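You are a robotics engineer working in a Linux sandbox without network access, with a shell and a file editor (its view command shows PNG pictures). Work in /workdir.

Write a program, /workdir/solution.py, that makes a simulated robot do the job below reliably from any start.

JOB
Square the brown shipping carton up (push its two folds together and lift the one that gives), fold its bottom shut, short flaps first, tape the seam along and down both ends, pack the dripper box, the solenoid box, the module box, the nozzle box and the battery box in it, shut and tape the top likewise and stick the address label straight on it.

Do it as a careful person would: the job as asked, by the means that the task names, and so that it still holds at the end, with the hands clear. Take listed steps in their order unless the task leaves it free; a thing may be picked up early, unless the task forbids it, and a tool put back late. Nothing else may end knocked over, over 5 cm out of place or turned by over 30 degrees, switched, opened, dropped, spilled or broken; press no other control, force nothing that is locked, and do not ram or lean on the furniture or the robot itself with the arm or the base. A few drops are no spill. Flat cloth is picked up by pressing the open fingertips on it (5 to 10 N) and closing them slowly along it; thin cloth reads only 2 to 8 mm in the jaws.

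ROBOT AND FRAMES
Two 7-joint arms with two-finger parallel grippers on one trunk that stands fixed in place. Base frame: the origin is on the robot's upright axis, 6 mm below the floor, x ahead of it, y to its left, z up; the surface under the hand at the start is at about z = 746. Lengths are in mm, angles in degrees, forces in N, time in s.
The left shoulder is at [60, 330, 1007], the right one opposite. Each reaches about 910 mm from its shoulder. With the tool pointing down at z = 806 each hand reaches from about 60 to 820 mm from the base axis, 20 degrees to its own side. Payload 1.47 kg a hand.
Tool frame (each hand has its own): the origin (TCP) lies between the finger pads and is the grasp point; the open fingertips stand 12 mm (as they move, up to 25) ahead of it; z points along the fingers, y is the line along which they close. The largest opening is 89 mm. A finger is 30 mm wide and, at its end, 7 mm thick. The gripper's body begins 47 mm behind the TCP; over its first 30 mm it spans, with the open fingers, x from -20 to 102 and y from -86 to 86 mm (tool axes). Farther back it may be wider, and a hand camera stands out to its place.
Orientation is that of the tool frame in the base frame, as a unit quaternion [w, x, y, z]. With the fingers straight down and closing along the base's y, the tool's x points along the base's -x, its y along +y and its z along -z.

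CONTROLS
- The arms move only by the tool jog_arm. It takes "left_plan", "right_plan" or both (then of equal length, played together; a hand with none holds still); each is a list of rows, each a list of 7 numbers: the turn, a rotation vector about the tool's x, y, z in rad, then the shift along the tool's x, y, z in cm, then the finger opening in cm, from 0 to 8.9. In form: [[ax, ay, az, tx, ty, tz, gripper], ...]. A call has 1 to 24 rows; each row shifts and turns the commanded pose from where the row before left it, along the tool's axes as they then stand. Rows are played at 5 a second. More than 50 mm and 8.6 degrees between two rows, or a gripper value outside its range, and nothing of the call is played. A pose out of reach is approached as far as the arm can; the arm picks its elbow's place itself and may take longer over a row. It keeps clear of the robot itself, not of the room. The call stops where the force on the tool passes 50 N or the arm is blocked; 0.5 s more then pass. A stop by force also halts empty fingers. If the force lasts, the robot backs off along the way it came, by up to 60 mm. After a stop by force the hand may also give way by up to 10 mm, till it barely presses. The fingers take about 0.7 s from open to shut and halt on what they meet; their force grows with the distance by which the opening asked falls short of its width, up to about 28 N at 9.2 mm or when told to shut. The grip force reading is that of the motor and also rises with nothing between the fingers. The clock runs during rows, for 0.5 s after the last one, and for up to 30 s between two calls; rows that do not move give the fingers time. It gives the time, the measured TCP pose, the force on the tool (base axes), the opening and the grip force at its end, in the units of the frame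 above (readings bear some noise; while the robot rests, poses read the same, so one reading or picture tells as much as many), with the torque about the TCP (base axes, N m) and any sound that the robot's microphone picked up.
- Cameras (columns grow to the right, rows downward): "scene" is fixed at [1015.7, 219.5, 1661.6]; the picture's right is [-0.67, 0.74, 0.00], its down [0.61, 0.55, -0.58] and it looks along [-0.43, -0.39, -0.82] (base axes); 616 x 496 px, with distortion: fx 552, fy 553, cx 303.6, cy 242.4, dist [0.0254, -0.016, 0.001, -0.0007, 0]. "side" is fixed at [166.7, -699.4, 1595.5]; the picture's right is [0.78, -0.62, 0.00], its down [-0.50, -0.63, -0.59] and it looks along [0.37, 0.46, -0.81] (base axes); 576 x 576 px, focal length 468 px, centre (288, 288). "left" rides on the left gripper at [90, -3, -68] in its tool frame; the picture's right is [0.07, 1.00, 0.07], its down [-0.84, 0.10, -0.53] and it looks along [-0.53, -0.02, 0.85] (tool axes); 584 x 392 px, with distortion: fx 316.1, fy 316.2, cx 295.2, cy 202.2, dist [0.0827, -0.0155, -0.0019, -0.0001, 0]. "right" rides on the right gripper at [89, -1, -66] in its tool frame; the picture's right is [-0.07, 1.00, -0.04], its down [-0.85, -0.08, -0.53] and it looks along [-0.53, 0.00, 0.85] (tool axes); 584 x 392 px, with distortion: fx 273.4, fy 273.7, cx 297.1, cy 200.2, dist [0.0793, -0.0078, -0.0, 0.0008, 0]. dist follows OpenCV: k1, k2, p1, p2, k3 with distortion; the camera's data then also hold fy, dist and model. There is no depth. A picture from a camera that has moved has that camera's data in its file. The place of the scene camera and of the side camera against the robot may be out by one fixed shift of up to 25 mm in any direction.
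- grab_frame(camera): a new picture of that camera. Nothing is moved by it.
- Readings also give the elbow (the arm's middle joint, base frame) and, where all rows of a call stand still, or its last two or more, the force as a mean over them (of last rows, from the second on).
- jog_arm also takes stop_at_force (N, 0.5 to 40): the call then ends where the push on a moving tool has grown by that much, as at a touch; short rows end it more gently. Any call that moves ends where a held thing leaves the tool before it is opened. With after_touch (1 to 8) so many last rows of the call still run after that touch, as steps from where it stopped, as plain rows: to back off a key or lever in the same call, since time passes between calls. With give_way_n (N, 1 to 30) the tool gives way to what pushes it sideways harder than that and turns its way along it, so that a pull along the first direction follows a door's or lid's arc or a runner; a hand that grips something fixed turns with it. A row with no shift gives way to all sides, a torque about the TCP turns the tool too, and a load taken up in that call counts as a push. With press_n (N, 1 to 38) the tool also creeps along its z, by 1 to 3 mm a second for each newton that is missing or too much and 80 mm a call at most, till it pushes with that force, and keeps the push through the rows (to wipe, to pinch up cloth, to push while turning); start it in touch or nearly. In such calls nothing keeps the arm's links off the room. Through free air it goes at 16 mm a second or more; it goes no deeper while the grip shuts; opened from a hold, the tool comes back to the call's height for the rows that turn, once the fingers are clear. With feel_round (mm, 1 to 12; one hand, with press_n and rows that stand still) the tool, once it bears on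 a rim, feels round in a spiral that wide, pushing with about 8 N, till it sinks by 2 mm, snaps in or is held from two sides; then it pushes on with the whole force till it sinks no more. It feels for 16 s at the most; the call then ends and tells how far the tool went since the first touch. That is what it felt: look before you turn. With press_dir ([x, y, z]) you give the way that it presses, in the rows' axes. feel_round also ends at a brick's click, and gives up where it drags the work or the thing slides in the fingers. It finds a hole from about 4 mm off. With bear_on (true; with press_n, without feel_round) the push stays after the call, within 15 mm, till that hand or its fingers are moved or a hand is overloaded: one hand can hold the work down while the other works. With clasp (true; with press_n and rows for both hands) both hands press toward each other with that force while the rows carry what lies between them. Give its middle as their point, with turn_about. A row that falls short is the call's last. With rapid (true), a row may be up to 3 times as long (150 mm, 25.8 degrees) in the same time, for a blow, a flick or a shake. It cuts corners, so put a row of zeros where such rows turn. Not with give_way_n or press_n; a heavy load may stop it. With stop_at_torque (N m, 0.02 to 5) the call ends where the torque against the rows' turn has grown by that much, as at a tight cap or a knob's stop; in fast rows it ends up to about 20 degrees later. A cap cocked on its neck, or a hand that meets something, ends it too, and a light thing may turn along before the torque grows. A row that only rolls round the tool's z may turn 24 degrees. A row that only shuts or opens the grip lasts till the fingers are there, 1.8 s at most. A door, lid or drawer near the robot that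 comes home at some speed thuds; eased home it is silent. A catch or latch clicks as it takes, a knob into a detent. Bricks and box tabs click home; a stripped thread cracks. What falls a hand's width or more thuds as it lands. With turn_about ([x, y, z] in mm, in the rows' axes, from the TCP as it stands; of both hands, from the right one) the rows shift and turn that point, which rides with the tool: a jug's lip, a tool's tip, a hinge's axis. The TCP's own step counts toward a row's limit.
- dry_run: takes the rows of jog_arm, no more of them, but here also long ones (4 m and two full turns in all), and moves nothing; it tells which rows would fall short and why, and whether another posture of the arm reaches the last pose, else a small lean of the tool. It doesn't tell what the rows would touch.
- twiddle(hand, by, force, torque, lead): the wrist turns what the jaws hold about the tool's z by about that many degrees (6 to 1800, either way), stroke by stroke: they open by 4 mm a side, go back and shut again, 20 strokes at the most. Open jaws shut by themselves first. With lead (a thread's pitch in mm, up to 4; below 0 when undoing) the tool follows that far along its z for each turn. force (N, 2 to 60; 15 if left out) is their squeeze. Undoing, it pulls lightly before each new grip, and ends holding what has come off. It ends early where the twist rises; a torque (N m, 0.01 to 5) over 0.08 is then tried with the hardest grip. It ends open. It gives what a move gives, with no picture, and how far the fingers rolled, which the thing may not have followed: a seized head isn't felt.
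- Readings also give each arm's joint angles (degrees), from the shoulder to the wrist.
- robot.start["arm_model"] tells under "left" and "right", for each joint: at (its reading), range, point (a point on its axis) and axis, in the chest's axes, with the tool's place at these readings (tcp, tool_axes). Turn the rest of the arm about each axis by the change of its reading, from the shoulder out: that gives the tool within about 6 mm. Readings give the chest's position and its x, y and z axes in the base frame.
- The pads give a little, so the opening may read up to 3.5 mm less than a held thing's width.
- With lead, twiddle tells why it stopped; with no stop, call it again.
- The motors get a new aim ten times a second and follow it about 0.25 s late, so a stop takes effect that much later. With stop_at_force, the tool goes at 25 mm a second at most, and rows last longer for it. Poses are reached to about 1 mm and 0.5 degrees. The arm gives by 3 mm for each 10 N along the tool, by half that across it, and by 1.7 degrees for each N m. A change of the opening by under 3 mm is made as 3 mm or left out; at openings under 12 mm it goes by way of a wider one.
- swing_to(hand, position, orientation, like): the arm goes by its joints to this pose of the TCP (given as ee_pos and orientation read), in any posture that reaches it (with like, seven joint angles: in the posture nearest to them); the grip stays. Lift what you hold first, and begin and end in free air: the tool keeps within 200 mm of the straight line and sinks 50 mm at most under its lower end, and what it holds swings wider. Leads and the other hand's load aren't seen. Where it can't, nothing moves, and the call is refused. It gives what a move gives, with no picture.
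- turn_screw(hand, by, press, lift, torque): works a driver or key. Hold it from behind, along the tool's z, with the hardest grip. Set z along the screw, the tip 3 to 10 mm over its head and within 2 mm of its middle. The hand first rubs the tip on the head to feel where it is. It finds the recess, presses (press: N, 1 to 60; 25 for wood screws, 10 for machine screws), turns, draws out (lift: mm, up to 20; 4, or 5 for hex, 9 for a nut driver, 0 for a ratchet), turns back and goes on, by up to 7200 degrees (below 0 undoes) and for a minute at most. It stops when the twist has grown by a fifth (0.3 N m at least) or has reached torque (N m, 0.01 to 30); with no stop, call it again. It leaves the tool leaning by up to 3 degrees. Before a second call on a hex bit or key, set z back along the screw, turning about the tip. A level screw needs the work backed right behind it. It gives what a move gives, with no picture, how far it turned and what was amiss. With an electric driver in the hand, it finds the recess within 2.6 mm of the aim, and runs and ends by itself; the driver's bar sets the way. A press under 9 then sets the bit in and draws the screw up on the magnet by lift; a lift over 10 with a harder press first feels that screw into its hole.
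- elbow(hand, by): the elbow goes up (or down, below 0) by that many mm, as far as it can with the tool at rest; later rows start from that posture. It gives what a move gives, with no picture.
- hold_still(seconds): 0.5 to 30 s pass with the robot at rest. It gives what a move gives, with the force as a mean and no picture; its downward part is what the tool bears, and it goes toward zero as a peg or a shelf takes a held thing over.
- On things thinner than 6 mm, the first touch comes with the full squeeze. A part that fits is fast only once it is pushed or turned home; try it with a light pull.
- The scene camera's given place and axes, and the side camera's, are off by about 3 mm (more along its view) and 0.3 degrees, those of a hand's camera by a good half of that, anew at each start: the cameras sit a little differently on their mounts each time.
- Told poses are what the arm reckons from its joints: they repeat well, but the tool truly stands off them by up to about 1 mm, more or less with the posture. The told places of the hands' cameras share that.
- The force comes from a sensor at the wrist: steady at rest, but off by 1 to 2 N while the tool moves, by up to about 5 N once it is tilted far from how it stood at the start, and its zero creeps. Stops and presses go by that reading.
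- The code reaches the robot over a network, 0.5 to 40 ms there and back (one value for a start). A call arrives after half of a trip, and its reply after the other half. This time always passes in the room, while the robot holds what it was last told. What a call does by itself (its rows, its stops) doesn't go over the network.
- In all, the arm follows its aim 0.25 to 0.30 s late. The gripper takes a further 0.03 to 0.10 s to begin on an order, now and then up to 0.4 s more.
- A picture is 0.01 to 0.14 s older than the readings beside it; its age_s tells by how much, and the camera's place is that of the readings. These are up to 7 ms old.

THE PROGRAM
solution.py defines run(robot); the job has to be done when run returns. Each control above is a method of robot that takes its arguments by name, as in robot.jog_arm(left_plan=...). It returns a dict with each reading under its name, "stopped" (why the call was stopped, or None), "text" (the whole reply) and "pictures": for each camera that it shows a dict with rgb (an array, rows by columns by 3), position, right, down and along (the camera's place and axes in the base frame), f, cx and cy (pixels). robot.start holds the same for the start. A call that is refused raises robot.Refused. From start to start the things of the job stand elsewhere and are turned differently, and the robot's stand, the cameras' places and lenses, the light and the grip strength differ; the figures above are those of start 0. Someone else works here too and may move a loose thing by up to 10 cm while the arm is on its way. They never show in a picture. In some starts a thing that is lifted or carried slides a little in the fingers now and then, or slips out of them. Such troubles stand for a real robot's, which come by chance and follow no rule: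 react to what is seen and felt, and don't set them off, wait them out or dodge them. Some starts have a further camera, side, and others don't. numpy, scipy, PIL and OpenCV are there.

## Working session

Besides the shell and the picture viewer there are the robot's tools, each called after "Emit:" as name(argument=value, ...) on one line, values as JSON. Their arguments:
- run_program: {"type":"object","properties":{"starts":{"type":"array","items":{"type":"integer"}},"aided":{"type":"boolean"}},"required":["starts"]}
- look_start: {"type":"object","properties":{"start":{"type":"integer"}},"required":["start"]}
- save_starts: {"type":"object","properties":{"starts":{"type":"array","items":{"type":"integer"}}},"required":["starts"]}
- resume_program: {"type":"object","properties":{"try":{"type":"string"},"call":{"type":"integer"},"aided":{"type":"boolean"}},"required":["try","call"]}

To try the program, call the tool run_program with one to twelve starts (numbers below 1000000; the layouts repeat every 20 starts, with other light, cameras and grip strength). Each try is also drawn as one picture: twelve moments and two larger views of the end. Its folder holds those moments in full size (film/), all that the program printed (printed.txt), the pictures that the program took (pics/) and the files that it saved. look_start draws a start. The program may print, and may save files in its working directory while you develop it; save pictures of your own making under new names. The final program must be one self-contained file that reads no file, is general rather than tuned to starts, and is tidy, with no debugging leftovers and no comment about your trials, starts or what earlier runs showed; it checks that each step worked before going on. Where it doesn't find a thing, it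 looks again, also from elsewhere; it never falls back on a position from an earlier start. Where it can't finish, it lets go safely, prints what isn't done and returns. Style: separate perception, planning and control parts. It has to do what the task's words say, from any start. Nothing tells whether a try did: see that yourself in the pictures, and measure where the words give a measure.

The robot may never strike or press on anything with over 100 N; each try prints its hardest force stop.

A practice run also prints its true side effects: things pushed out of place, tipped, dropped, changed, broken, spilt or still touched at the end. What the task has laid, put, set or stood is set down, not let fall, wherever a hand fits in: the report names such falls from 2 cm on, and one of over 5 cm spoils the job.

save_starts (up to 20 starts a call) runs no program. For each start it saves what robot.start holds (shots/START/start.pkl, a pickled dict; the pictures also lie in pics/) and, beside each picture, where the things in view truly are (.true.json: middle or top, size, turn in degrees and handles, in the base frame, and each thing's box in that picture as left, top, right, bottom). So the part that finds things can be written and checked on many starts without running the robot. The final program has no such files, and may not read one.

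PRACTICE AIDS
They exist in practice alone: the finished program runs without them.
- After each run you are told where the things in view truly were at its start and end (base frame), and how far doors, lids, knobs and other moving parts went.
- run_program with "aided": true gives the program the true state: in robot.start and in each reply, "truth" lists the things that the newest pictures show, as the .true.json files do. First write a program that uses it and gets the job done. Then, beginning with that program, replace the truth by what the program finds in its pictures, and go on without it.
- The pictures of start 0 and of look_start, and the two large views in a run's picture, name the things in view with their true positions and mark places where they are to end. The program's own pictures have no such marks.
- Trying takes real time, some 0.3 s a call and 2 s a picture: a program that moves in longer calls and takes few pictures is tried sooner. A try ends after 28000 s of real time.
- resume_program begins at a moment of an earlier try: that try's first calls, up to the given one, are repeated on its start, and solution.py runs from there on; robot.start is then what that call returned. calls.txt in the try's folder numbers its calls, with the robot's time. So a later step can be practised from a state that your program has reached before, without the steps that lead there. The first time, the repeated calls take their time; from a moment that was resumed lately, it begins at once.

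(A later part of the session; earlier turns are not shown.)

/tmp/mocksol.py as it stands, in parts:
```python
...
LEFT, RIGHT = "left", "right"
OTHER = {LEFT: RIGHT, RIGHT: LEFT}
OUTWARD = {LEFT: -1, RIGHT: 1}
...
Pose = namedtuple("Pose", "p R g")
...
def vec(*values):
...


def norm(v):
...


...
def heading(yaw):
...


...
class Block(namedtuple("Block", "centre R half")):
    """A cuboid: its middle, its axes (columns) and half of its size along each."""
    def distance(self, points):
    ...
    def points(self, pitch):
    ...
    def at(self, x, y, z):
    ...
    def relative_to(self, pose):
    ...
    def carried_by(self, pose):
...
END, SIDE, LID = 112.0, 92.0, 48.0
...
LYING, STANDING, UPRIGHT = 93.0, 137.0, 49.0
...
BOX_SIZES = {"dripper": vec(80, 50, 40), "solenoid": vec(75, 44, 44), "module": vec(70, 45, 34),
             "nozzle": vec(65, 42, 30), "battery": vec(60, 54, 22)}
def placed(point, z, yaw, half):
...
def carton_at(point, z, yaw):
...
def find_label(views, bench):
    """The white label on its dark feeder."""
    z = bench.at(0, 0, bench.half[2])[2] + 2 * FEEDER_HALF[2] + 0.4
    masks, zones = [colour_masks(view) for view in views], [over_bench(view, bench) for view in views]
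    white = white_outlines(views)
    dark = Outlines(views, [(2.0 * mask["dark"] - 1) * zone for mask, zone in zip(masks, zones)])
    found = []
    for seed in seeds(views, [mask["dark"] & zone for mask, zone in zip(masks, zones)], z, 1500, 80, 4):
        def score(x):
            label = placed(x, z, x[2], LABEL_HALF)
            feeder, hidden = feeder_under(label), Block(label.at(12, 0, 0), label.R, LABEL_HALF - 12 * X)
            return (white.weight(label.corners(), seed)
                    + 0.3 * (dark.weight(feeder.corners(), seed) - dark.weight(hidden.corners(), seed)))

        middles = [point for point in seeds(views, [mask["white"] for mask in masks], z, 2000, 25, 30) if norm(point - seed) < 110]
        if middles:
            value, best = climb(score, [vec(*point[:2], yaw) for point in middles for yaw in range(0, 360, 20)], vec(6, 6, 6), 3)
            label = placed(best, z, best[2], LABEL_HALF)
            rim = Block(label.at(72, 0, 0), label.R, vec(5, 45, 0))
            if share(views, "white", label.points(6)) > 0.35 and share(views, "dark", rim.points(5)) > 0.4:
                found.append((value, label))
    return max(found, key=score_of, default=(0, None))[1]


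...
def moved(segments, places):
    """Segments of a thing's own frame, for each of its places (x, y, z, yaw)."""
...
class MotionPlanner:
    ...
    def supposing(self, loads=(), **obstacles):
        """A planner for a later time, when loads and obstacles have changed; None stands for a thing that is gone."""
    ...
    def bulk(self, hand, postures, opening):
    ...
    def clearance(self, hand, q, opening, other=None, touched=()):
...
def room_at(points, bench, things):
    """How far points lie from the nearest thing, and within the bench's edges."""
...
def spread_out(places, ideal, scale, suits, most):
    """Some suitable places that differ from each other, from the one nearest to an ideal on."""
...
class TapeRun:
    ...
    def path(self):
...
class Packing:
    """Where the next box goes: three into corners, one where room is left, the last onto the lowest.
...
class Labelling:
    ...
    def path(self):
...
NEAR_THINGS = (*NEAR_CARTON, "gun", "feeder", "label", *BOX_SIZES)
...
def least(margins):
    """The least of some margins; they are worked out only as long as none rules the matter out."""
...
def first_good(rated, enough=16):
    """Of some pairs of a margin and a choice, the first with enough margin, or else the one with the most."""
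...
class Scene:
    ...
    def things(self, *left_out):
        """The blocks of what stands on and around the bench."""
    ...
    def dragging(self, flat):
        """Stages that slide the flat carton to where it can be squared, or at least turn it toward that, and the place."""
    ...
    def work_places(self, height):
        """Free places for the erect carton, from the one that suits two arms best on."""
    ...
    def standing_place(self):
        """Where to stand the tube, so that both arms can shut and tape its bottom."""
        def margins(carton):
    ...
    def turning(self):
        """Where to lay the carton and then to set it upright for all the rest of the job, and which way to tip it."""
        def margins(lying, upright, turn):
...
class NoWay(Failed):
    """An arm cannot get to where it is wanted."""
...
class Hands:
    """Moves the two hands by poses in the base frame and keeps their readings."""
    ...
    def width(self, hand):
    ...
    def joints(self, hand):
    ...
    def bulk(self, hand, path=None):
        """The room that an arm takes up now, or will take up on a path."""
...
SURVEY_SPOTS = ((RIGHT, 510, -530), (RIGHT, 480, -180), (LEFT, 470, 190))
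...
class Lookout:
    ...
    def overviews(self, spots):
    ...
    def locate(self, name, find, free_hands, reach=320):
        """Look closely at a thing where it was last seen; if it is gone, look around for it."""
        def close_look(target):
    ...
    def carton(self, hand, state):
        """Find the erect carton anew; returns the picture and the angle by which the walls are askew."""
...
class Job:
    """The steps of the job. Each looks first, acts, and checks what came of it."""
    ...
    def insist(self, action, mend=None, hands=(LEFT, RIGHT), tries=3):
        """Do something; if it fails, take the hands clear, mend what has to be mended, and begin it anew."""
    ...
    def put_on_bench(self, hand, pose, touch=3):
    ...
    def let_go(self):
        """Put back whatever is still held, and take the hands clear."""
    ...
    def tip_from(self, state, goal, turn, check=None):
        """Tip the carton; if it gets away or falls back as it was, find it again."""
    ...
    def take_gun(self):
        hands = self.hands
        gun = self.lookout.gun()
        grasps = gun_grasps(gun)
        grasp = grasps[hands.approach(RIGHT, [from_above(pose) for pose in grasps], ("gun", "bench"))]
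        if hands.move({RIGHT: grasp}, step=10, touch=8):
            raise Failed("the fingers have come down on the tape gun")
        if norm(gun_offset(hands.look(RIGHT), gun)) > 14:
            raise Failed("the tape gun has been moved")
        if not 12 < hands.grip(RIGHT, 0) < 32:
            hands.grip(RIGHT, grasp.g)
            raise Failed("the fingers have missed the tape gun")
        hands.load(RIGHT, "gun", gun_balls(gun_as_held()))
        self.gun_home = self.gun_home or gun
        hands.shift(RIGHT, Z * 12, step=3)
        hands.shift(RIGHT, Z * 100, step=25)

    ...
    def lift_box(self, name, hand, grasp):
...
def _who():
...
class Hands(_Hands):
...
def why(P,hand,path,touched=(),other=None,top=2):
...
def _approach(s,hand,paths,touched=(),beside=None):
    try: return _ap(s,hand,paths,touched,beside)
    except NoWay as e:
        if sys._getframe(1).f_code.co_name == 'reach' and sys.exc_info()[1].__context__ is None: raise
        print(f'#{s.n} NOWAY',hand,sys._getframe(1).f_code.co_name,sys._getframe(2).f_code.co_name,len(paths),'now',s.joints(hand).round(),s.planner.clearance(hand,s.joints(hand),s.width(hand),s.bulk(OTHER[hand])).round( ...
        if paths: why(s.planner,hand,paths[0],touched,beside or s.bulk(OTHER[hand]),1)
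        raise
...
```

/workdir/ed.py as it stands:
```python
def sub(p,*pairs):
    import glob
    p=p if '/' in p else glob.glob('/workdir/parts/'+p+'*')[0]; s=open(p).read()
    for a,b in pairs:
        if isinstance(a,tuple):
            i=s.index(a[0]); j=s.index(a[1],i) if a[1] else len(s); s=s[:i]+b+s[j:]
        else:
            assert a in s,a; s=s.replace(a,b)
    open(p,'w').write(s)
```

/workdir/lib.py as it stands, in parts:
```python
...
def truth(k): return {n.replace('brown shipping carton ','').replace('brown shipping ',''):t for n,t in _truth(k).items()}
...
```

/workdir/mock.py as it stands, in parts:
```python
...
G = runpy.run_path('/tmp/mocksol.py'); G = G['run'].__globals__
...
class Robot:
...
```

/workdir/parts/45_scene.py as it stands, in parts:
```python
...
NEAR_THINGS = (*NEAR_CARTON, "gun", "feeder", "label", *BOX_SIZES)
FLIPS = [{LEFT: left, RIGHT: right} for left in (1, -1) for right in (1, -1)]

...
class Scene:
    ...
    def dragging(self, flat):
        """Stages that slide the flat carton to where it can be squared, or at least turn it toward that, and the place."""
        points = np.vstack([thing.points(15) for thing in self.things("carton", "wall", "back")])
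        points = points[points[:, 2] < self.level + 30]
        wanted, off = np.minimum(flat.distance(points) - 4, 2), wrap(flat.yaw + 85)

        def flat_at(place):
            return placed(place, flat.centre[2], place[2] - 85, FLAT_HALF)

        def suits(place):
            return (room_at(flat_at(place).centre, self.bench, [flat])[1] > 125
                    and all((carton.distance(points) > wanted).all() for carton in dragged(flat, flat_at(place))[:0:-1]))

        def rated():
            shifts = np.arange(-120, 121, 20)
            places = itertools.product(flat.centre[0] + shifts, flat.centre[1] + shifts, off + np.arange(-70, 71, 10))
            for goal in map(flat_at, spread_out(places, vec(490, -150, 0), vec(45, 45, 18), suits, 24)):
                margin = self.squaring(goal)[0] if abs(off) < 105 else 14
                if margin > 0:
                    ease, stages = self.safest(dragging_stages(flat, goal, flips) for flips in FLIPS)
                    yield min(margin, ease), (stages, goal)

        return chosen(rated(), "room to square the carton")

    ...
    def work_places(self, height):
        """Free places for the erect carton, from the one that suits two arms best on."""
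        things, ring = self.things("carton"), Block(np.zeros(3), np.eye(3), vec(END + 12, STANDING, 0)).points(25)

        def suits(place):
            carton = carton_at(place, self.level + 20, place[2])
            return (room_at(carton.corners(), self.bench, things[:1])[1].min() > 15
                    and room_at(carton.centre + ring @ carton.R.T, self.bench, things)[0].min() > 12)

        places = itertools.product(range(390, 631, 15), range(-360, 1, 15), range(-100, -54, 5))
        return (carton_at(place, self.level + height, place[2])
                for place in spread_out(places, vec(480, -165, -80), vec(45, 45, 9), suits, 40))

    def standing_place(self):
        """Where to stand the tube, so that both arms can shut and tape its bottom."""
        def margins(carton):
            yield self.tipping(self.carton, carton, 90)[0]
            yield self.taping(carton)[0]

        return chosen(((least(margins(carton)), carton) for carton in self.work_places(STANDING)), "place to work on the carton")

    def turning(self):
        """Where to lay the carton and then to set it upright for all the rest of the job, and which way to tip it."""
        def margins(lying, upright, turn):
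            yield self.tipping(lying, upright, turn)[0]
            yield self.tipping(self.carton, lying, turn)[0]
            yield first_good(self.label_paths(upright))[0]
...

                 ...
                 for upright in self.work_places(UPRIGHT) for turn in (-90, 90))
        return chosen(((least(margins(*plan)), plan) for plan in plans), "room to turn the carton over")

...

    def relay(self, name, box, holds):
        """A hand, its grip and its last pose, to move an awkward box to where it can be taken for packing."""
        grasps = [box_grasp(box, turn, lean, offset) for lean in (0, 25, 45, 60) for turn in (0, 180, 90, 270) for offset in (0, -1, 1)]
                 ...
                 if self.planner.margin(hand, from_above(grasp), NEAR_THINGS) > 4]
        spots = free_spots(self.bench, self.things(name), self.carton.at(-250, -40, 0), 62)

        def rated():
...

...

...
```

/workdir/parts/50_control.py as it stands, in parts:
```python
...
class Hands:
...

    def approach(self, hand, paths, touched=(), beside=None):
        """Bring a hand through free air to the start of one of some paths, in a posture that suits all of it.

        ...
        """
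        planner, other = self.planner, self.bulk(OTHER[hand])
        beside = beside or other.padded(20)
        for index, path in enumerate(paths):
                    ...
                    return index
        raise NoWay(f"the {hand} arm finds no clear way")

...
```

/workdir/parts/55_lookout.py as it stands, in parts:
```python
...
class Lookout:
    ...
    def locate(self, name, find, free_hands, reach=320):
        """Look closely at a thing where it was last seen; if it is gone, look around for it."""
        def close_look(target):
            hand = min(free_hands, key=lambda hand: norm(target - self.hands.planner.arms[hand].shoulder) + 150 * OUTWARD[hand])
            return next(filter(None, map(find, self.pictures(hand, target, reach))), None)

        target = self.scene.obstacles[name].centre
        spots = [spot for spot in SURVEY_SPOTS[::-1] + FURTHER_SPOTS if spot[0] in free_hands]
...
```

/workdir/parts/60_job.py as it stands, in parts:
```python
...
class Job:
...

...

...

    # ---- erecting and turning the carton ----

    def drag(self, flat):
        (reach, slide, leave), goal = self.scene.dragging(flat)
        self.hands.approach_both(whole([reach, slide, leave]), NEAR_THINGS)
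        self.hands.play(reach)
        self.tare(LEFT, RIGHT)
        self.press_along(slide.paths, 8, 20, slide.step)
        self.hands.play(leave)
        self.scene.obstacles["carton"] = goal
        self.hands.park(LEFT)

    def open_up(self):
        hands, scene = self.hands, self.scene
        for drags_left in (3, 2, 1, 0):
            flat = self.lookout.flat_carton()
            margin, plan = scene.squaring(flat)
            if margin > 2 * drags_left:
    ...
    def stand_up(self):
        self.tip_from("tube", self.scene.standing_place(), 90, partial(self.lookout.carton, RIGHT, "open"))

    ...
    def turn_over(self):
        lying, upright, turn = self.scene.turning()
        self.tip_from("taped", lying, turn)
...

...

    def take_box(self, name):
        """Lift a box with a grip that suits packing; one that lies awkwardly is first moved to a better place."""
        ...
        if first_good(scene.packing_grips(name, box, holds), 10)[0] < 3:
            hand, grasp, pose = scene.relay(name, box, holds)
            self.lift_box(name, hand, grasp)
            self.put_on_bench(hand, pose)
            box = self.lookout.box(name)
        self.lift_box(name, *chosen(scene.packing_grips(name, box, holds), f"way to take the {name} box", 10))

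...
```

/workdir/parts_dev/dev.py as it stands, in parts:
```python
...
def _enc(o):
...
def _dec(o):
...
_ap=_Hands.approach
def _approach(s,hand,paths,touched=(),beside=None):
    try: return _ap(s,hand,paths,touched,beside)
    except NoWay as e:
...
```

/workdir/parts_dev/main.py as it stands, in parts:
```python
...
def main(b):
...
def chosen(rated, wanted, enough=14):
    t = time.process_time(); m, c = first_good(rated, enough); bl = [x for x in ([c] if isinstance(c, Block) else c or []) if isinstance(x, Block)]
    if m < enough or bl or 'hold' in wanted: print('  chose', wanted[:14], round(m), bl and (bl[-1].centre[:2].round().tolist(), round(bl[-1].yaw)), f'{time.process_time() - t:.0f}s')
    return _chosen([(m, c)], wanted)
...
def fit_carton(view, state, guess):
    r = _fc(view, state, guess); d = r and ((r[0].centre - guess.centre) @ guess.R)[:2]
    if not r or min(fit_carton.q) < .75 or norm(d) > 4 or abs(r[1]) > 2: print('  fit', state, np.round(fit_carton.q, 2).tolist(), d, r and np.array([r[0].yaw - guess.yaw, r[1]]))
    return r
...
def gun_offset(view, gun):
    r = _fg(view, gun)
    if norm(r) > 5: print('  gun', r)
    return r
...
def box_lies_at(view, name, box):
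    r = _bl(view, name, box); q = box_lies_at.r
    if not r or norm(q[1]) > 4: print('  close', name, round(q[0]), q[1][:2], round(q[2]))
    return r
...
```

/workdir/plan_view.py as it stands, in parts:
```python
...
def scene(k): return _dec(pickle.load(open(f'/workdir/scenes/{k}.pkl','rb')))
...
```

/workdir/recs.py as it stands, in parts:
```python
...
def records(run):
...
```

```bash
cd /workdir && W=95 ./tr 061_41 282 312 | sed 's/ F\[.*//' | cut -c1-80; cat plan_view.py mkscenes2.py | cut -c1-220
```

```text
#282 t564 picture._approach | l [397.8 259.3 972.7]
#283 pic left
#284 t567 lift_box.reach | l [ 380. 330. 1337.5]
#285 t568 swing lift_box.reach | r [ 429.8 -167.7 1117.1]
#286 t570 swing lift_box.reach | r [ 447.2 -120.6 1106. ]
#287 t571 swing lift_box.reach | r [ 459. -67.3 1083.9]
#288 t572 swing lift_box.reach | r [ 462.2 -9.9 1051.5]
#289 t574 swing lift_box.reach | r [ 456.8 48.8 1010.8]
#290 t575 swing lift_box.reach | r [442. 106.9 965.2]
#291 t576 swing lift_box.reach | r [417.9 160.1 919.2]
#292 t578 swing lift_box.reach | r [386.1 211.2 876.9]
#293 t579 lift_box.reach | r [386.9 209.8 878.6]
#294 t580 lift_box.move | r [386.2 210.6 818.8]
#295 t582 lift_box.move | r [387.4 211.1 786.3]
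#296 t583 clear_hands.withdraw | l [ 380.3 329.6 1338.4]
#297 t586 clear_hands.withdraw | r [ 387.4 210.9 1002.7]
#298 t591 swing picture._approach | l [ 242.6 251.5 1303.3]
#299 t592 swing picture._approach | l [ 108.2 226.1 1217.8]
#300 t594 swing picture._approach | l [ 206.5 168.8 1101. ]
#301 t595 swing picture._approach | l [ 284.1 149.3 1008.3]
#302 pic left
#303 t603 clear_hands.withdraw | l [ 283.3 148.7 1009.4]
#304 t604 clear_hands.withdraw | r [ 387.1 211. 1004.9]
#305 t606 swing picture._approach | l [247.4 19.5 918.3]
#306 t608 swing picture._approach | l [218.2 -31.6 851. ]
#307 t609 swing picture._approach | l [298. 57.9 909.4]
#308 t611 swing picture._approach | l [260.2 240.8 927.1]
#309 pic left
#310 t619 clear_hands.withdraw | l [ 260. 241.3 1005.5]
#311 t620 clear_hands.withdraw | r [ 387.5 211. 1006.1]
#312 t621 picture._approach | l [259.8 241.6 927. ]
from lib import *
import sys,os
RESUME=None; exec(open('parts_dev/dev.py').read().split('class Hands')[0])
def draw(ob,bench,label,k,extra=(),S=.27):
    im=np.full((int(950*S),int(1400*S),3),255,np.uint8)
    P=lambda p: np.int32(np.stack([(600-p[...,1])*S,(1050-p[...,0])*S],-1))
    def poly(b,c,t=-1):
        h=cv2.convexHull(P(b.corners())); cv2.fillConvexPoly(im,h,c) if t<0 else cv2.polylines(im,[h],True,c,t)
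    poly(bench,(235,225,200))
    col=dict(carton=(170,120,80),gun=(200,60,60),leaflet=(190,190,190),feeder=(50,50,50),dripper=(0,160,0),solenoid=(255,0,0),module=(0,160,160),nozzle=(0,0,255),battery=(220,190,0))
    for n,c in col.items():
        if n in ob: poly(ob[n],c)
    if 'gun' in ob: cv2.circle(im,tuple(P(ob['gun'].at(*GUN_GRIP)).tolist()),3,(0,0,0),-1)
    cv2.circle(im,tuple(P(ob['carton'].at(-190,0,0)).tolist()),3,(0,0,0),-1)
    poly(label,(255,255,255))
    for b in extra: poly(b,(255,0,255),1)
    for y in (330,-330): cv2.circle(im,tuple(P(vec(60,y,0)).tolist()),int(720*S),(150,150,255),1)
    cv2.drawMarker(im,tuple(P(vec(480,-165,0)).tolist()),(0,0,0),0,8); cv2.putText(im,str(k),(4,18),0,.6,(0,0,0),2); return im
def scene(k): return _dec(pickle.load(open(f'/workdir/scenes/{k}.pkl','rb')))
if __name__=='__main__':
    show([draw(s[0],s[2],s[3],k) for k in range(20) for s in [scene(k)]],5)
def mkscene(k):
    c=Scene(MotionPlanner(start(k))); ob,c.level,c.bench,c.label=scene(k); c.obstacles.update(ob); return c
_d=open('parts_dev/dev.py').read(); exec(_d[_d.index('def why'):_d.index('_ap=')])
def gaps(c,stages):
    P=whole(stages); o=[]
    for h in P:
        for n,b in c.obstacles.items():
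            if n in('carton','bench','mast'): continue
            g=[hand_gap([p],gun_blocks(b) if n=='gun' else [b]) for p in P[h]]
            if min(g)<6: o.append(f'{h[0]}:{n}@{np.argmin(g)}={min(g):.0f}')
    return o
from lib import *
import sys,os
RESUME=None; exec(open('parts_dev/dev.py').read().split('class Hands')[0])
src=open('parts/22_things.py').read().replace('< 900','< 2500'); exec(src)
for k in range(10,20):
    T={**truth(k+20),**truth(k)}; zt=truth(k)['dripper box']['foot_top_z'][0]; hv=sviews(k); s=start(k); h=Hands(NS(start=s))
    fv=[h.view(s['pictures'][c]) for c in ('scene','side') if c in s['pictures']]; vs=hv+fv
    j=Job(h); m=j.note_scene(vs,zt); e=bench_edge(vs,zt,np.arange(56,125.),np.arange(250,1000,4.))
    j.obstacles['wall']=spanning((e.distance+WALL_GAP,3000),(-3000,3000),(0,3000),R=rot(Z,e.yaw))
    for n in BOX_SIZES: j.obstacles[n]=tblock(T[n+' box'])
    L=T['address label']; j.label=placed(L['centre'],zt+75.4,L['yaw']+90,LABEL_HALF); j.obstacles['feeder']=feeder_under(j.label)
    C=T['carton']; j.obstacles['carton']=placed(vec(*C['centre'])+heading(C['yaw'])*90,zt+6,C['yaw'],FLAT_HALF)
    print(k,m,end='; '); pickle.dump(_enc((j.obstacles,j.level,j.bench,j.label)),open(f'scenes/{k}.pkl','wb'))
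```

```bash
cd /workdir && cat mock.py parts_dev/mockjob.py recs.py | cut -c1-260
```

```text
"""Kinematic mock of the robot: python3 mock.py [start] -- runs solution.py without physics."""
import sys, os, pickle, runpy, json, glob, numpy as np
os.makedirs('/tmp/mock', exist_ok=True)
G = runpy.run_path('/tmp/mocksol.py'); G = G['run'].__globals__
Rotation = G['Rotation']; G['MOCK'] = True
class Refused(Exception): pass
class Robot:
    Refused = Refused; mock = 1
    def __init__(s, k):
        s.s0 = pickle.load(open(f'/workdir/shots/{k}/start.pkl', 'rb')); s.start = dict(s.s0)
        name, n = G['RESUME']; s.t = 0
        if name:
            rec = None
            while rec is None:
                f = open(f'/workdir/runs/{name}/st2.pkl', 'rb'); parent = pickle.load(f)
                try:
                    while True:
                        x = pickle.load(f)
                        if x[0] == n: rec = x[1]
                except EOFError: pass
                name = parent[0]
            s.start = dict(rec[6]); s.t = s.start['clock']
        else:
            s.start['truth'] = [t for f in glob.glob(f'/workdir/shots/{k}/pics/*.true.json') for t in (lambda j: j if isinstance(j, list) else j['things'])(json.load(open(f)))]
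        s.arms = G['MotionPlanner'](s.s0).arms
        s.q = {h: np.array(s.start[h + '_joint angles'], float) for h in s.arms}
        s.g = {h: s.start[h + '_width'] for h in s.arms}
        s.cmd = {}
        for h in s.arms:
            w, x, y, z = s.start[h + '_orientation']; s.cmd[h] = (np.array(s.start[h + '_ee_pos'], float), Rotation.from_quat([x, y, z, w]).as_matrix())
    def reply(s, **k):
        r = dict(clock=s.t, stopped=None)
        for h in s.arms:
            x, y, z, w = Rotation.from_matrix(s.cmd[h][1]).as_quat()
            r.update({h + '_ee_pos': s.cmd[h][0].tolist(), h + '_orientation': [w, x, y, z], h + '_wrist_force': [0, 0, 0], h + '_torque': [0, 0, 0], h + '_width': s.g[h], h + '_grip_force': 0, h + '_joint angles': s.q[h].tolist()})
        r.update(k); return r
    def jog_arm(s, **a):
        out = {}
        for h in s.arms:
            rows = a.get(h + '_plan', []); assert len(rows) <= 24
            for row in rows:
                assert np.linalg.norm(row[:3]) < .1501 and np.linalg.norm(row[3:6]) < 5.001 and 0 <= row[6] <= 8.9, row
                p, R = s.cmd[h]; s.cmd[h] = (p + R @ row[3:6] * 10, R @ Rotation.from_rotvec(row[:3]).as_matrix()); s.g[h] = row[6] * 10
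                q, ok = s.arms[h].converge(s.q[h][None], G['Pose'](*s.cmd[h], 0), 8); s.q[h] = q[0]
                if not ok[0]: out = {h + ' hand out of reach': 1}; break
        s.t += .5 + .2 * max(len(a.get(h + '_plan', [])) for h in s.arms)
        if 'stop_at_force' in a and sys._getframe(4).f_code.co_name in ('set_down', 'feel_level') and min(s.cmd[h][0][2] for h in s.arms) < 820: out['stopped'] = 'as much as was asked'
        return s.reply(**out)
    def swing_to(s, hand, position, orientation, like):
        w, x, y, z = orientation; s.cmd[hand] = (np.array(position), Rotation.from_quat([x, y, z, w]).as_matrix()); s.q[hand] = np.array(like); s.t += 3
        return s.reply()
    def hold_still(s, seconds): s.t += seconds; return s.reply()
    def grab_frame(s, camera): return {'pictures': {camera: s.s0['pictures'][camera]}}
r = Robot(int(sys.argv[1]) if len(sys.argv) > 1 else 36)
os.chdir('/tmp/mock'); G['run'](r)
_L = Lookout
class Lookout(_L):
    def survey(s):
        k = int(sys.argv[1]); c = s.scene; ob, c.level, c.bench, ob['label'] = _dec(pickle.load(open(f'/workdir/scenes/{k}.pkl', 'rb'))); c.obstacles.update(ob)
        list(s.overviews(SURVEY_SPOTS)); G = globals(); s.inside = {}
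        G['find_flat_carton'] = lambda *a: c.obstacles['carton']; G['find_gun'] = lambda *a: c.obstacles['gun']; G['find_label'] = lambda *a: c.obstacles['label']; G['gun_offset'] = lambda *a: vec(0, 0, 4)
        G['fit_carton'] = lambda *a: (c.carton, 0); G['fit_held_gun'] = lambda *a: None; G['shows_tape'] = G['label_lies_at'] = lambda *a: True; G['share'] = lambda *a: 0
        G['box_lies_at'] = lambda *a: True
    def box(s, name): return s.locate(name, lambda v: s.scene.obstacles[name], list(OTHER))
    def packed(s, hand, names):
        s.carton(hand, 'open'); c = s.scene; b = s.hands.last; l = (b.centre - c.carton.centre) @ c.carton.R; l[1] *= 1.2; l[2] = Packing.FLOOR + b.half[2]
        c.packed[names[0]] = Block(c.carton.at(*l), c.carton.R, b.half); print('  chose', hand[0] + f'{l[0]:.0f},{l[1]:.0f}')
_mu = Hands.unload
def _munload(s, hand): n = s.loads[hand].name; _mu(s, hand); s.last = s.planner.obstacles[n]
Hands.unload = _munload
Hands.ct = Hands.bear = Hands.look = Hands.save = lambda *a: None
_g = Hands.grip
Hands.grip = lambda s, hand, opening: _g(s, hand, opening) * 0 + 20
Hands.grip_gently = lambda s, hand, w: _g(s, hand, w) or True
Job.check_clasp = lambda *a: None
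Job.insist = lambda s, action, *a, **k: action()
import pickle
from lib import *
def records(run):
    f=open(f'/workdir/runs/{run}/st2.pkl','rb'); pickle.load(f); o={}
    try:
        while True:
            x=pickle.load(f); o[x[0]]=x[1]
    except EOFError: pass
    return o
def rpose(rec,h):
    rd=rec[6]; w,x,y,z=rd[h+'_orientation']; return Pose(vec(*rd[h+'_ee_pos']),Rotation.from_quat([x,y,z,w]).as_matrix(),rd[h+'_width'])
```

```bash
cd /workdir && cat > mkscenes3.py <<'EOF'
from recs import *
import re
RESUME=None; exec(open('parts_dev/dev.py').read().split('class Hands')[0])
done=[]
for d in sorted(glob.glob('runs/0[5-9]*')):
    name=d[5:]
    if int(name[:3])<54: continue
    m=re.search(r'#(\d+) survey',open(d+'/printed.txt').read())
    if not m: continue
    k=int(name.split('start')[1])%20; rec=_dec(records(name)[int(m[1])]); ob=rec[4]; sc=rec[7][1]
    pickle.dump(_enc((ob,sc['level'],sc['bench'],ob['label'])),open(f'scenes/{k}.pkl','wb')); done.append(k)
print(sorted(set(done)))
EOF
python3 mkscenes3.py; python3 - <<'EOF'
from lib import *
for k in (1,21,18,38):
    T=truth(k); print(k,[(T[n]['centre'][:2],T[n]['yaw']) for n in ('carton','module box','battery box')])
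EOF
python3 plan_view.py
```

```text
[0, 1, 2, 5, 6, 8, 10, 11, 12, 13, 14, 15, 16, 17, 18, 19]
1 [([401.0, -197.0], -103.0), ([399.0, 205.0], 153.0), ([580.0, -64.0], 138.0)]
21 [([401.0, -197.0], -103.0), ([399.0, 205.0], 153.0), ([580.0, -64.0], 138.0)]
18 [([560.0, -305.0], -108.0), ([542.0, 174.0], -106.0), ([409.0, -92.0], -88.0)]
38 [([560.0, -305.0], -108.0), ([542.0, 174.0], -106.0), ([409.0, -92.0], -88.0)]
```

View /workdir/v/a.png

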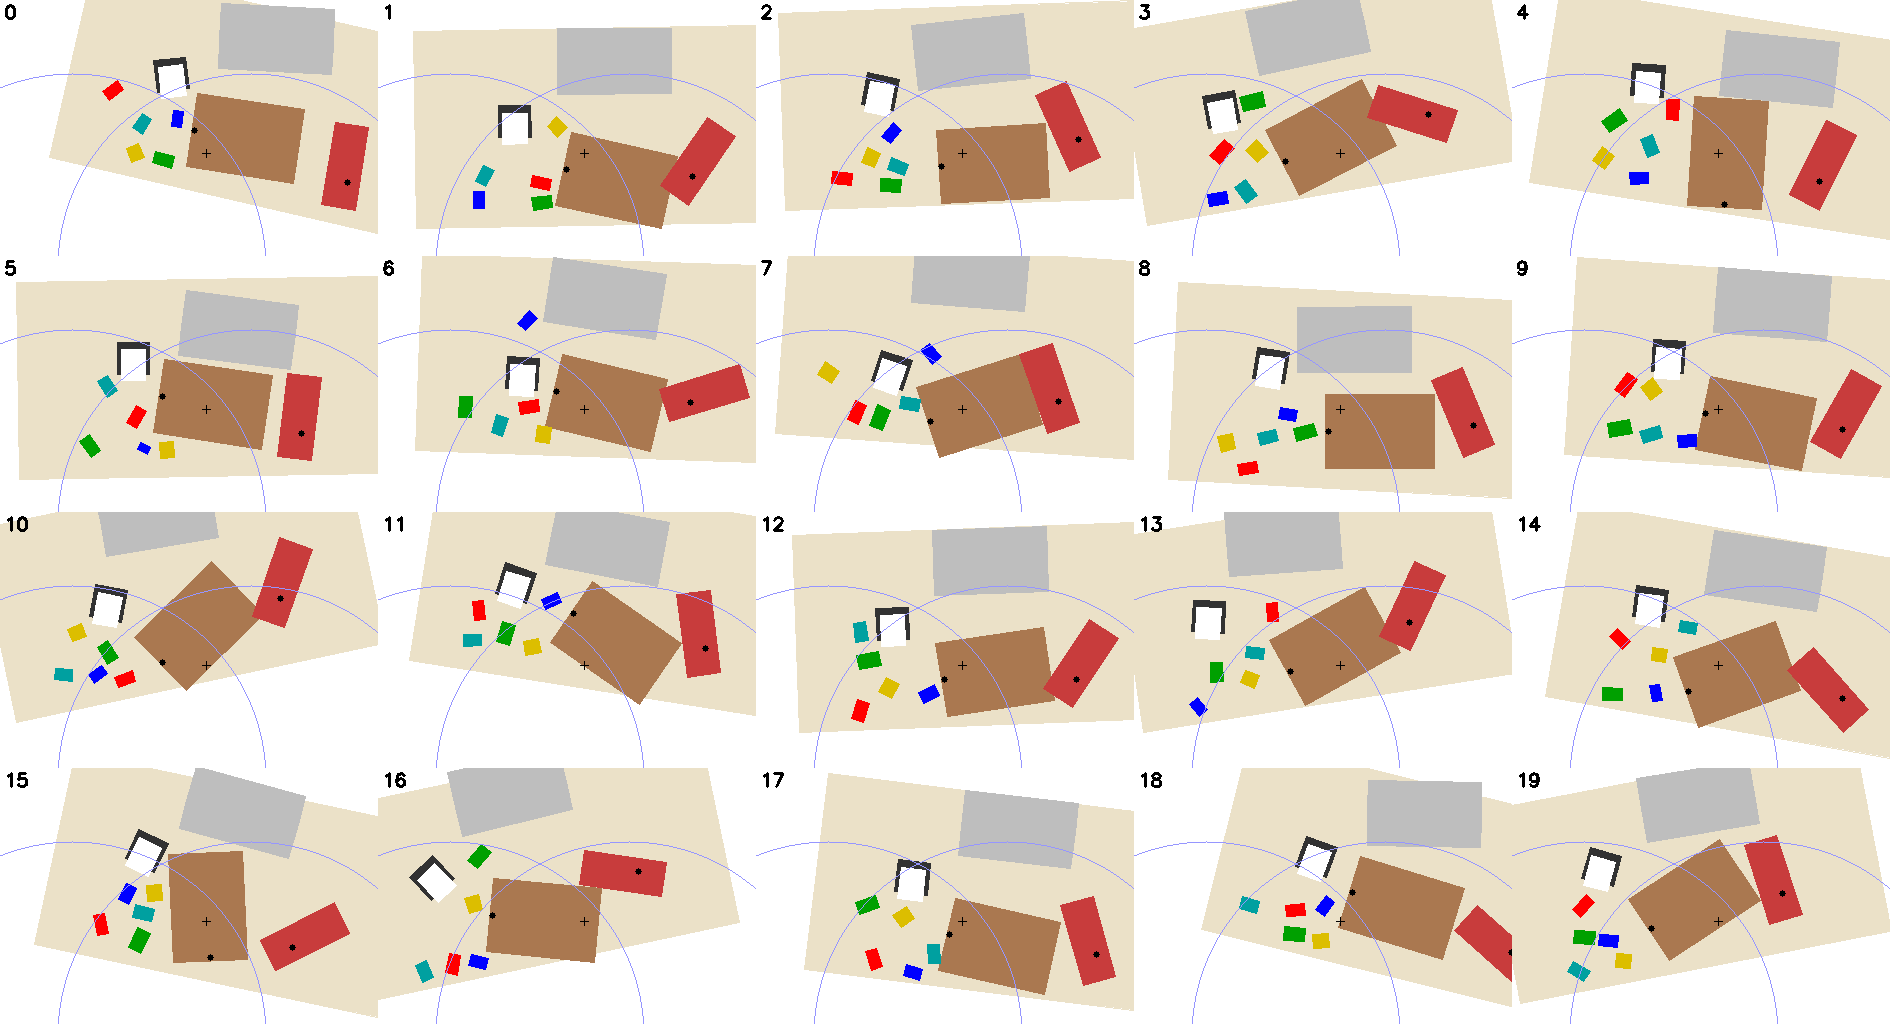

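```bash
cd /workdir && cat > parts_dev/mockjob.py <<'EOF'
import random as _random
K = int(sys.argv[1]); RNG = np.random.default_rng(K)
def mock_scene(K):
    """K<20: the layout itself; K<1000: with disturbances; K>=1000: things of another layout on this bench."""
    load = lambda k: _dec(pickle.load(open(f'/workdir/scenes/{k}.pkl', 'rb')))
    ob, level, bench, ob['label'] = load(K % 20)
    if K >= 1000:
        o2, l2, b2, o2['label'] = load((K % 20 + 1 + (K // 20 * 7) % 19) % 20)
        corner = lambda b: Pose(b.at(-b.half[0], b.half[1], b.half[2]), b.R, 0)
        for n in o2:
            if n not in ('mast', 'bench', 'wall', 'back'): ob[n] = o2[n].relative_to(corner(b2)).carried_by(corner(bench))
        names = list(BOX_SIZES); mixed = list(np.random.default_rng(K).permutation(names)); old = dict(ob)
        for a, b in zip(names, mixed): ob[a] = placed(old[b].centre, old[a].centre[2], old[b].yaw, old[a].half)
    return ob, level, bench
_L = Lookout
class Lookout(_L):
    def survey(s):
        c = s.scene; ob, c.level, c.bench = mock_scene(K); c.obstacles.update(ob)
        list(s.overviews(SURVEY_SPOTS)); G = globals(); s.true = {}; s.moved = set()
        G['find_flat_carton'] = lambda *a: c.obstacles['carton']; G['find_gun'] = lambda *a: c.obstacles['gun']; G['find_label'] = lambda *a: c.obstacles['label']; G['gun_offset'] = lambda *a: vec(0, 0, 4)
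        def fit(view, state, guess):
            k = (K >= 20) * (2 if state == 'tube' else 1 if any(f.name == 'tip_from' for f in traceback.extract_stack()) else .25)
            return carton_at(guess.centre + RNG.normal(0, 3.5 * k, 3), guess.centre[2], guess.yaw + RNG.normal(0, 1.2 * k)), 0
        G['fit_carton'] = fit; G['shows_tape'] = G['label_lies_at'] = lambda *a: True; G['share'] = lambda *a: 0
        def lies(view, name, box):
            if K < 20 or name in s.moved or RNG.random() > .2: return True
            s.moved.add(name)
            for _ in range(60):
                b = placed(box.centre + heading(RNG.uniform(0, 360)) * RNG.uniform(20, 100), box.centre[2], box.yaw + RNG.normal(0, 10), box.half)
                room, inside = room_at(b.points(10), c.bench, c.things(name))
                if room.min() > 12 and inside.min() > 10 and norm((b.centre - c.planner.arms[LEFT].shoulder)[:2]) < 690: s.true[name] = b; break
            return False
        G['box_lies_at'] = lies
    def box(s, name):
        b = s.locate(name, lambda v: s.true.get(name, s.scene.obstacles[name]), list(OTHER)); s.true.pop(name, None); return b
    def packed(s, hand, names):
        s.carton(hand, 'open'); c = s.scene; names = list(names)
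        if not names or names[0] in c.packed: return
        b = s.hands.last; l = (b.centre - c.carton.centre) @ c.carton.R; l[1] *= 1.2; l[2] = Packing.FLOOR + b.half[2]
        c.packed[names[0]] = Block(c.carton.at(*l), c.carton.R, b.half)
_mu = Hands.unload
def _munload(s, hand): n = s.loads[hand].name; _mu(s, hand); s.last = s.planner.obstacles[n]
Hands.unload = _munload
Hands.ct = Hands.bear = Hands.look = Hands.save = lambda *a: None
_g = Hands.grip
Hands.grip = lambda s, hand, opening: _g(s, hand, opening) * 0 + 20
Hands.grip_gently = lambda s, hand, w: _g(s, hand, w) or True
Job.check_clasp = lambda *a: None
_call = Hands.call
def _mcall(s, control, **a):
    r = _call(s, control, **a)
    if 'carton' in s.planner.obstacles:
        P = s.planner.supposing(label=None, gun=None)
        for h, q in s.robot.trail.items():
            if not len(q): continue
            o = None if len(s.robot.trail.get(OTHER[h], ())) else s.bulk(OTHER[h])
            g = P.clearance(h, np.array(q), s.width(h), o, (*NEAR_THINGS, LEFT, RIGHT)).min()
            if g < -6: print(f'#{s.n} HIT {h} {g:.0f}', 'arm' if P.clearance(h, np.array(q), s.width(h), None, NEAR_THINGS).min() > g else 'room', _who())
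    return r
Hands.call = _mcall
EOF
python3 - <<'EOF'
from ed import sub
sub('/workdir/mock.py',
("        out = {}\n","        out = {}; s.trail = {h: [] for h in s.arms}\n"),
("s.q[h] = q[0]\n","s.q[h] = q[0]; s.trail[h].append(q[0])\n"),
("out['stopped'] = 'as much as was asked'","out = {'stopped': 'as much as was asked'}"),
("s.q[hand] = np.array(like); s.t += 3","s.trail = {hand: np.linspace(s.q[hand], like, 4)}; s.q[hand] = np.array(like); s.t += 3"),
("Robot(int(sys.argv[1]) if","Robot(int(sys.argv[1]) % 20 if"))
sub('/workdir/parts_dev/dev.py',("if sys._getframe(1).f_code.co_name == 'reach' and","if sys._getframe(1).f_code.co_name in ('reach', 'approach_both') and"),
("        if paths: why(","        if paths and MOCK: why("))
EOF
cat > mk <<'EOF'
#!/bin/bash
# mk k... : mock (k<20 plain, <1000 disturbed, >=1000 mixed layouts); prints only what went wrong
cp solution.py /tmp/keep.py; ./b mockjob; mv solution.py /tmp/mocksol.py; cp /tmp/keep.py solution.py
printf '%s\n' "$@" | xargs -P 2 -I{} sh -c 'OMP_NUM_THREADS=1 OPENBLAS_NUM_THREADS=1 timeout 400 python3 mock.py {} > /tmp/mk{}.txt 2>&1'
python3 - "$@" <<'P'
import sys,re
ok=0
for k in sys.argv[1:]:
    t=open(f'/tmp/mk{k}.txt').read(); good='label on' in t; ok+=good
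    ex=[re.sub(r':\d+|insist > |_approach > |> approach ','',re.sub(r':\d+','',l))[4:130] for l in t.splitlines() if l.startswith('EXC')]
    ag=sorted({l[14:50] for l in t.splitlines() if l.startswith('trying') and 'been moved' not in l}); hit=[l.split(' ',2)[2] for l in t.splitlines() if ' HIT ' in l]
    if not good or ag or hit: print(k,'ok' if good else 'FAIL '+(ex[0] if ex else t[-100:]),ag if good and ag else '',hit[:2] or '')
print(ok,'of',len(sys.argv)-1)
P
EOF
time ./mk $(seq 1000 1019)
```

```text
1000 FAIL tape > hold_shut_again > return_gun > put_back > put_on_bench > set_down Failed('the gun does not come to stand where it shoul  
1001 FAIL tape > hold_shut_again > return_gun > put_back > put_on_bench > set_down Failed('the gun does not come to stand where it shoul  
1002 FAIL tape > hold_shut_again > return_gun > put_back > put_on_bench > set_down Failed('the gun does not come to stand where it shoul  
1003 FAIL tape > hold_shut_again > return_gun > put_back > put_on_bench > set_down Failed('the gun does not come to stand where it shoul  
1004 FAIL tape > hold_shut_again > return_gun > put_back > put_on_bench > set_down Failed('the gun does not come to stand where it shoul  
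1005 FAIL tape > hold_shut_again > return_gun > put_back > put_on_bench > set_down Failed('the gun does not come to stand where it shoul  
1006 FAIL tape > hold_shut_again > return_gun > put_back > put_on_bench > set_down Failed('the gun does not come to stand where it shoul  
1007 FAIL tape > hold_shut_again > return_gun > put_back > put_on_bench > set_down Failed('the gun does not come to stand where it shoul  
1008 FAIL tape > hold_shut_again > return_gun > put_back > put_on_bench > set_down Failed('the gun does not come to stand where it shoul  
1009 FAIL tape > hold_shut_again > return_gun > put_back > put_on_bench > set_down Failed('the gun does not come to stand where it shoul  
1010 FAIL tape > hold_shut_again > return_gun > put_back > put_on_bench > set_down Failed('the gun does not come to stand where it shoul  
1011 FAIL tape > hold_shut_again > return_gun > put_back > put_on_bench > set_down Failed('the gun does not come to stand where it shoul  
1012 FAIL tape > hold_shut_again > return_gun > put_back > put_on_bench > set_down Failed('the gun does not come to stand where it shoul  
1013 FAIL tape > hold_shut_again > return_gun > put_back > put_on_bench > set_down Failed('the gun does not come to stand where it shoul  
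1014 FAIL tape > hold_shut_again > return_gun > put_back > put_on_bench > set_down Failed('the gun does not come to stand where it shoul  
1015 FAIL tape > hold_shut_again > return_gun > put_back > put_on_bench > set_down Failed('the gun does not come to stand where it shoul  
1016 FAIL tape > hold_shut_again > return_gun > put_back > put_on_bench > set_down Failed('the gun does not come to stand where it shoul  
1017 FAIL tape > hold_shut_again > return_gun > put_back > put_on_bench > set_down Failed('the gun does not come to stand where it shoul  
1018 FAIL square > open_up > drag > dragging > chosen > chosen Failed('there is no room to square the carton') #10  
1019 FAIL tape > hold_shut_again > return_gun > put_back > put_on_bench > set_down Failed('the gun does not come to stand where it shoul  
0 of 20
real	1m31.776s
user	2m57.212s
sys	0m3.220s
```

```bash
cd /workdir && sed -i "s/sys._getframe(4)/sys._getframe(5)/" mock.py && time ./mk $(seq 1000 1039)
```

```text
Still running in the background as job /tmp/bash_jobs.1000/7b905c79ac3c (pid 12763).
```

```bash
cat /tmp/bash_jobs.1000/7b905c79ac3c/stdout /tmp/bash_jobs.1000/7b905c79ac3c/stderr
```

```text
1018 FAIL square > open_up > drag > dragging > chosen > chosen Failed('there is no room to square the carton') #10  
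1031 FAIL stand_up > standing_place > chosen > chosen Failed('there is no place to work on the carton') #27  
1038 FAIL stand_up > standing_place > chosen > chosen Failed('there is no place to work on the carton') #21  
1039 FAIL tape > lay_tape > present_gun > take_gun > approach NoWay('the right arm finds no clear way') #115  
36 of 40

real	10m56.578s
user	21m29.534s
sys	0m7.399s
```

```bash
cd /workdir && python3 - <<'EOF'
from recs import *
R=records('061_start41')
for n in list(range(126,146)):
    rd=R[n][6]; print(n,vec(*rd['right_joint angles']).round().astype(int),vec(*rd['right_elbow']).round().astype(int))
EOF
python3 st.py 061_start41 134 | cut -c1-200; grep -h 'posture off' runs/05[4-9]*/printed.txt runs/06*/printed.txt | sed 's/.*by //' | tr '\n' ' '; ls runs/061_start41 | grep -v '^p0'
```

```text
126 [  57   49  -72  155  151   38 -106] [ 229 -163 1186]
127 [  59   48  -75  155  148   36 -105] [ 220 -164 1195]
128 [  85   35 -107  157  122   21  -93] [ 124 -179 1256]
129 [ 69  15 -97 149 112  18 -83] [ 134 -281 1291]
130 [ 55  -7 -89 142 104  13 -77] [  82 -391 1298]
131 [ 41 -29 -82 134  97   9 -70] [  -8 -458 1267]
132 [ 28 -55 -74 125  93   0 -69] [-121 -484 1186]
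133 [ 33 -54 -64 127  63  24 -95] [-103 -492 1196]
134 [  32  -50  -58  128   54   38 -113] [ -93 -476 1216]
135 [   8  -35  -40  127   63   62 -142] [ -67 -383 1271]
136 [  17  -52  -37  131   20   62 -146] [-129 -420 1219]
137 [  -2  -57  -24  135    8   60 -174] [-160 -344 1207]
138 [  16  -63  -27  136  -11   65 -167] [-164 -419 1181]
139 [  31  -69  -29  137  -28   69 -162] [-146 -485 1156]
140 [  47  -74  -31  138  -45   73 -157] [-104 -545 1132]
141 [  48  -70  -33  141  -52   64 -158] [ -93 -544 1147]
142 [  47  -70  -33  141  -51   63 -159] [ -96 -540 1150]
143 [  47  -70  -33  141  -51   64 -159] [ -95 -540 1151]
144 [  47  -70  -33  141  -52   63 -159] [ -95 -540 1150]
145 [  47  -70  -33  141  -52   63 -159] [ -95 -540 1150]
left [-28.6  40.3  74.1 117.4  24.1  40.5 -98.1] elbow [ 288.4  414.  1187.1] wrist [ 371.1  249.7 1187.4] self 138 other 380 {'wall': (29, 2), 'carton': (6, 25)}
right [  31.5  -50.1  -57.8  127.6   54.4   38.4 -112.7] elbow [ -83.  -435.5 1252.2] wrist [  55.8 -555.6 1264.5] self 136 other 380 {}
13 19 8 4 4 4 5 6 5 4 5 5 4 5 4 5 6 5 5 9 18 5 6 6 9 4 9 41 16 15 15 16 15 47 27 16 18 calls.txt
film
film.png
pics
printed.txt
solution.py
st2.pkl
trace.txt
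```

```bash
cd /workdir && cat > /tmp/e.py <<'EOF'
import sys; sys.path.insert(0,'/workdir')
from ed import sub
sub('45',
 ('FLIPS = [', 'BEST_PLACE = vec(480, -165, -80)        # x, y and yaw at which the two arms work best on the carton\nFLIPS = ['),
 ('spread_out(places, vec(480, -165, -80), vec(45, 45, 9), suits, 40)', 'spread_out(places, BEST_PLACE, vec(45, 45, 9), suits, 24)'),
 ('"""Stages that slide the flat carton to where it can be squared, or at least turn it toward that, and the place."""',
  '"""A margin, with stages that slide the flat carton to where it can be squared, or turn it toward that, and the place."""'),
 ('return chosen(rated(), "room to square the carton")', 'return first_good(rated(), 14)'),
 ('"""Where to stand the tube, so that both arms can shut and tape its bottom."""', '"""A margin, with a place to stand the tube at which both arms can shut and tape its bottom."""'),
 ('return chosen(((least(margins(carton)), carton) for carton in self.work_places(STANDING)), "place to work on the carton")',
  'return first_good(((least(margins(carton)), carton) for carton in self.work_places(STANDING)), 14)'),
 ('"""Where to lay the carton and then to set it upright for all the rest of the job, and which way to tip it."""',
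  '"""A margin, with where to lay the carton, where to set it upright for the rest of the job, and which way to tip it."""'),
 ('return chosen(((least(margins(*plan)), plan) for plan in plans), "room to turn the carton over")', 'return first_good(((least(margins(*plan)), plan) for plan in plans), 14)'),
 ('''    def relay(self, name, box, holds):
        """A hand, its grip and its last pose, to move an awkward box to where it can be taken for packing."""''',
  '''    def boxes_in_the_way(self):
        """The names of the boxes that lie at the best place for the carton, the nearest first."""
        place = placed(BEST_PLACE, self.level, BEST_PLACE[2], vec(END, SIDE, LID))
        gaps = {name: place.distance(self.obstacles[name].centre) for name in BOX_SIZES}
        return sorted((name for name in gaps if gaps[name] < 110), key=gaps.get)

    def relay(self, name, box, holds, near):
        """A hand, its grip and its last pose, to move a box to a spot near a point from which it can be taken for packing."""'''),
 ('self.things(name), self.carton.at(-250, -40, 0), 62)', 'self.things(name), near, 62)'))
sub('60',
 ('''    # ---- erecting and turning the carton ----
''', '''    # ---- erecting and turning the carton ----

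    def put_aside(self, name):
        box = self.lookout.box(name)
        self.move_box(name, box, [(99, LEFT, (0, 0))], box.centre + Y * 330)

    def make_room_for(self, plan, wanted):
        """The choice that a plan makes. As long as its margin is scant, boxes are first moved out of the way."""
        rated = plan()
        for name in self.scene.boxes_in_the_way():
            if rated[0] < 10:
                with contextlib.suppress(Failed):
                    self.insist(partial(self.put_aside, name), self.let_go)
                self.let_go()
                rated = plan()
        return chosen([rated], wanted)
'''),
 ('goal = self.scene.dragging(flat)', 'goal = self.make_room_for(partial(self.scene.dragging, flat), "room to square the carton")'),
 ('''        self.tip_from("tube", self.scene.standing_place(), 90,''', '''        place = self.make_room_for(self.scene.standing_place, "place to work on the carton")
        self.tip_from("tube", place, 90,'''),
 ('turn = self.scene.turning()', 'turn = self.make_room_for(self.scene.turning, "room to turn the carton over")'),
 ('''    def take_box(self, name):''', '''    def move_box(self, name, box, holds, near):
        hand, grasp, pose = self.scene.relay(name, box, holds, near)
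        self.lift_box(name, hand, grasp)
        self.put_on_bench(hand, pose)

    def take_box(self, name):'''),
 ('''            hand, grasp, pose = scene.relay(name, box, holds)
            self.lift_box(name, hand, grasp)
            self.put_on_bench(hand, pose)
''', '''            self.move_box(name, box, holds, scene.carton.at(-250, -40, 0))
'''))
sub('55',
 ('''        def close_look(target):
            hand = min(free_hands, key=lambda hand: norm(target - self.hands.planner.arms[hand].shoulder) + 150 * OUTWARD[hand])
''', '''        def close_look(target):
            hand = min(free_hands, key=lambda hand: norm(target - self.hands.planner.arms[hand].shoulder) + 150 * OUTWARD[hand])
            if OTHER[hand] in free_hands and norm((self.hands.pose(OTHER[hand]).p - target)[:2]) < 200:
                hand = OTHER[hand]
'''))
sub('50',
 ('def approach(self, hand, paths, touched=(), beside=None):', 'def approach(self, hand, paths, touched=(), beside=None, again=True):'),
 ('planner, other = self.planner, self.bulk(OTHER[hand])\n', 'planner, other, start = self.planner, self.bulk(OTHER[hand]), self.joints(hand)\n'),
 ('''        raise NoWay(f"the {hand} arm finds no clear way")''', '''        if again and norm(self.joints(hand) - start) > 5:
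            return self.approach(hand, paths, touched, beside, False)
        raise NoWay(f"the {hand} arm finds no clear way")'''))
sub('/workdir/parts_dev/dev.py', ('def _approach(s,hand,paths,touched=(),beside=None):\n    try: return _ap(s,hand,paths,touched,beside)', 'def _approach(s,hand,paths,touched=(),beside=None,again=True):\n    try: return _ap(s,hand,paths,touched,beside,again)'))
sub('/workdir/parts_dev/main.py', ("if m < enough or bl or 'hold' in wanted: print('  chose', wanted[:14], round(m), bl and (bl[-1].centre[:2].round().tolist(), round(bl[-1].yaw)), f'{time.process_time() - t:.0f}s')",
  "if m < 9 or bl and (MOCK or m < 14) or 'hold' in wanted: print('  chose', wanted[:14], round(m), bl and (bl[-1].centre[:2].round().tolist(), round(bl[-1].yaw)) or '')"),
 ("min(fit_carton.q) < .75 or norm(d) > 4 or abs(r[1]) > 2:", "min(fit_carton.q) < .70 or norm(d) > (20 if state == 'tube' else 10) or abs(r[1]) > (8 if state == 'tube' else 3):"),
 ("if norm(r) > 5: print('  gun', r)", "if norm(r) > 8: print('  gun', r)"), ("norm(q[1]) > 4:", "norm(q[1]) > 7:"),
 ("""f"#{b.n} {name.replace(' the', '')[:10]};\"""", """f"#{b.n} {name.replace(' the', '').replace('pack ', '')[:4]};\""""))
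EOF
python3 /tmp/e.py && time ./mk 18 58 78 1018 1031 1038 41 61; grep -h chose /tmp/mk18.txt /tmp/mk1018.txt
```

```text
1018 FAIL stand_up > make_room_for > chosen > chosen Failed('there is no place to work on the carton') #104  
1031 FAIL stand_up > make_room_for > chosen > chosen Failed('there is no place to work on the carton') #49  
1038 FAIL stand_up > make_room_for > chosen > chosen Failed('there is no place to work on the carton') #71  
41 ok  ['left -21 room picture._approach', 'left -21 room lift_box.reach']
61 ok  ['left -21 room picture._approach', 'left -21 room lift_box.reach']
5 of 8
  chose room to square 18 ([411.0, -350.0], -107)
  chose way to get hol 49 
  chose way to get hol 27 
  chose place to work  15 ([480.0, -225.0], -75)
  chose room to turn t 12 ([480.0, -285.0], -85)
  chose way to get hol 55 
  chose room to square 18 ([422.0, -372.0], -102)
  chose way to get hol 56 
  chose way to get hol 13 
  chose way to get hol 56 
  chose place to work  0 
EXC stand_up:2112 > make_room_for:2042 > chosen:2502 > chosen:1365 Failed('there is no place to work on the carton') #104
real	4m24.240s
user	8m20.804s
sys	0m1.890s
```

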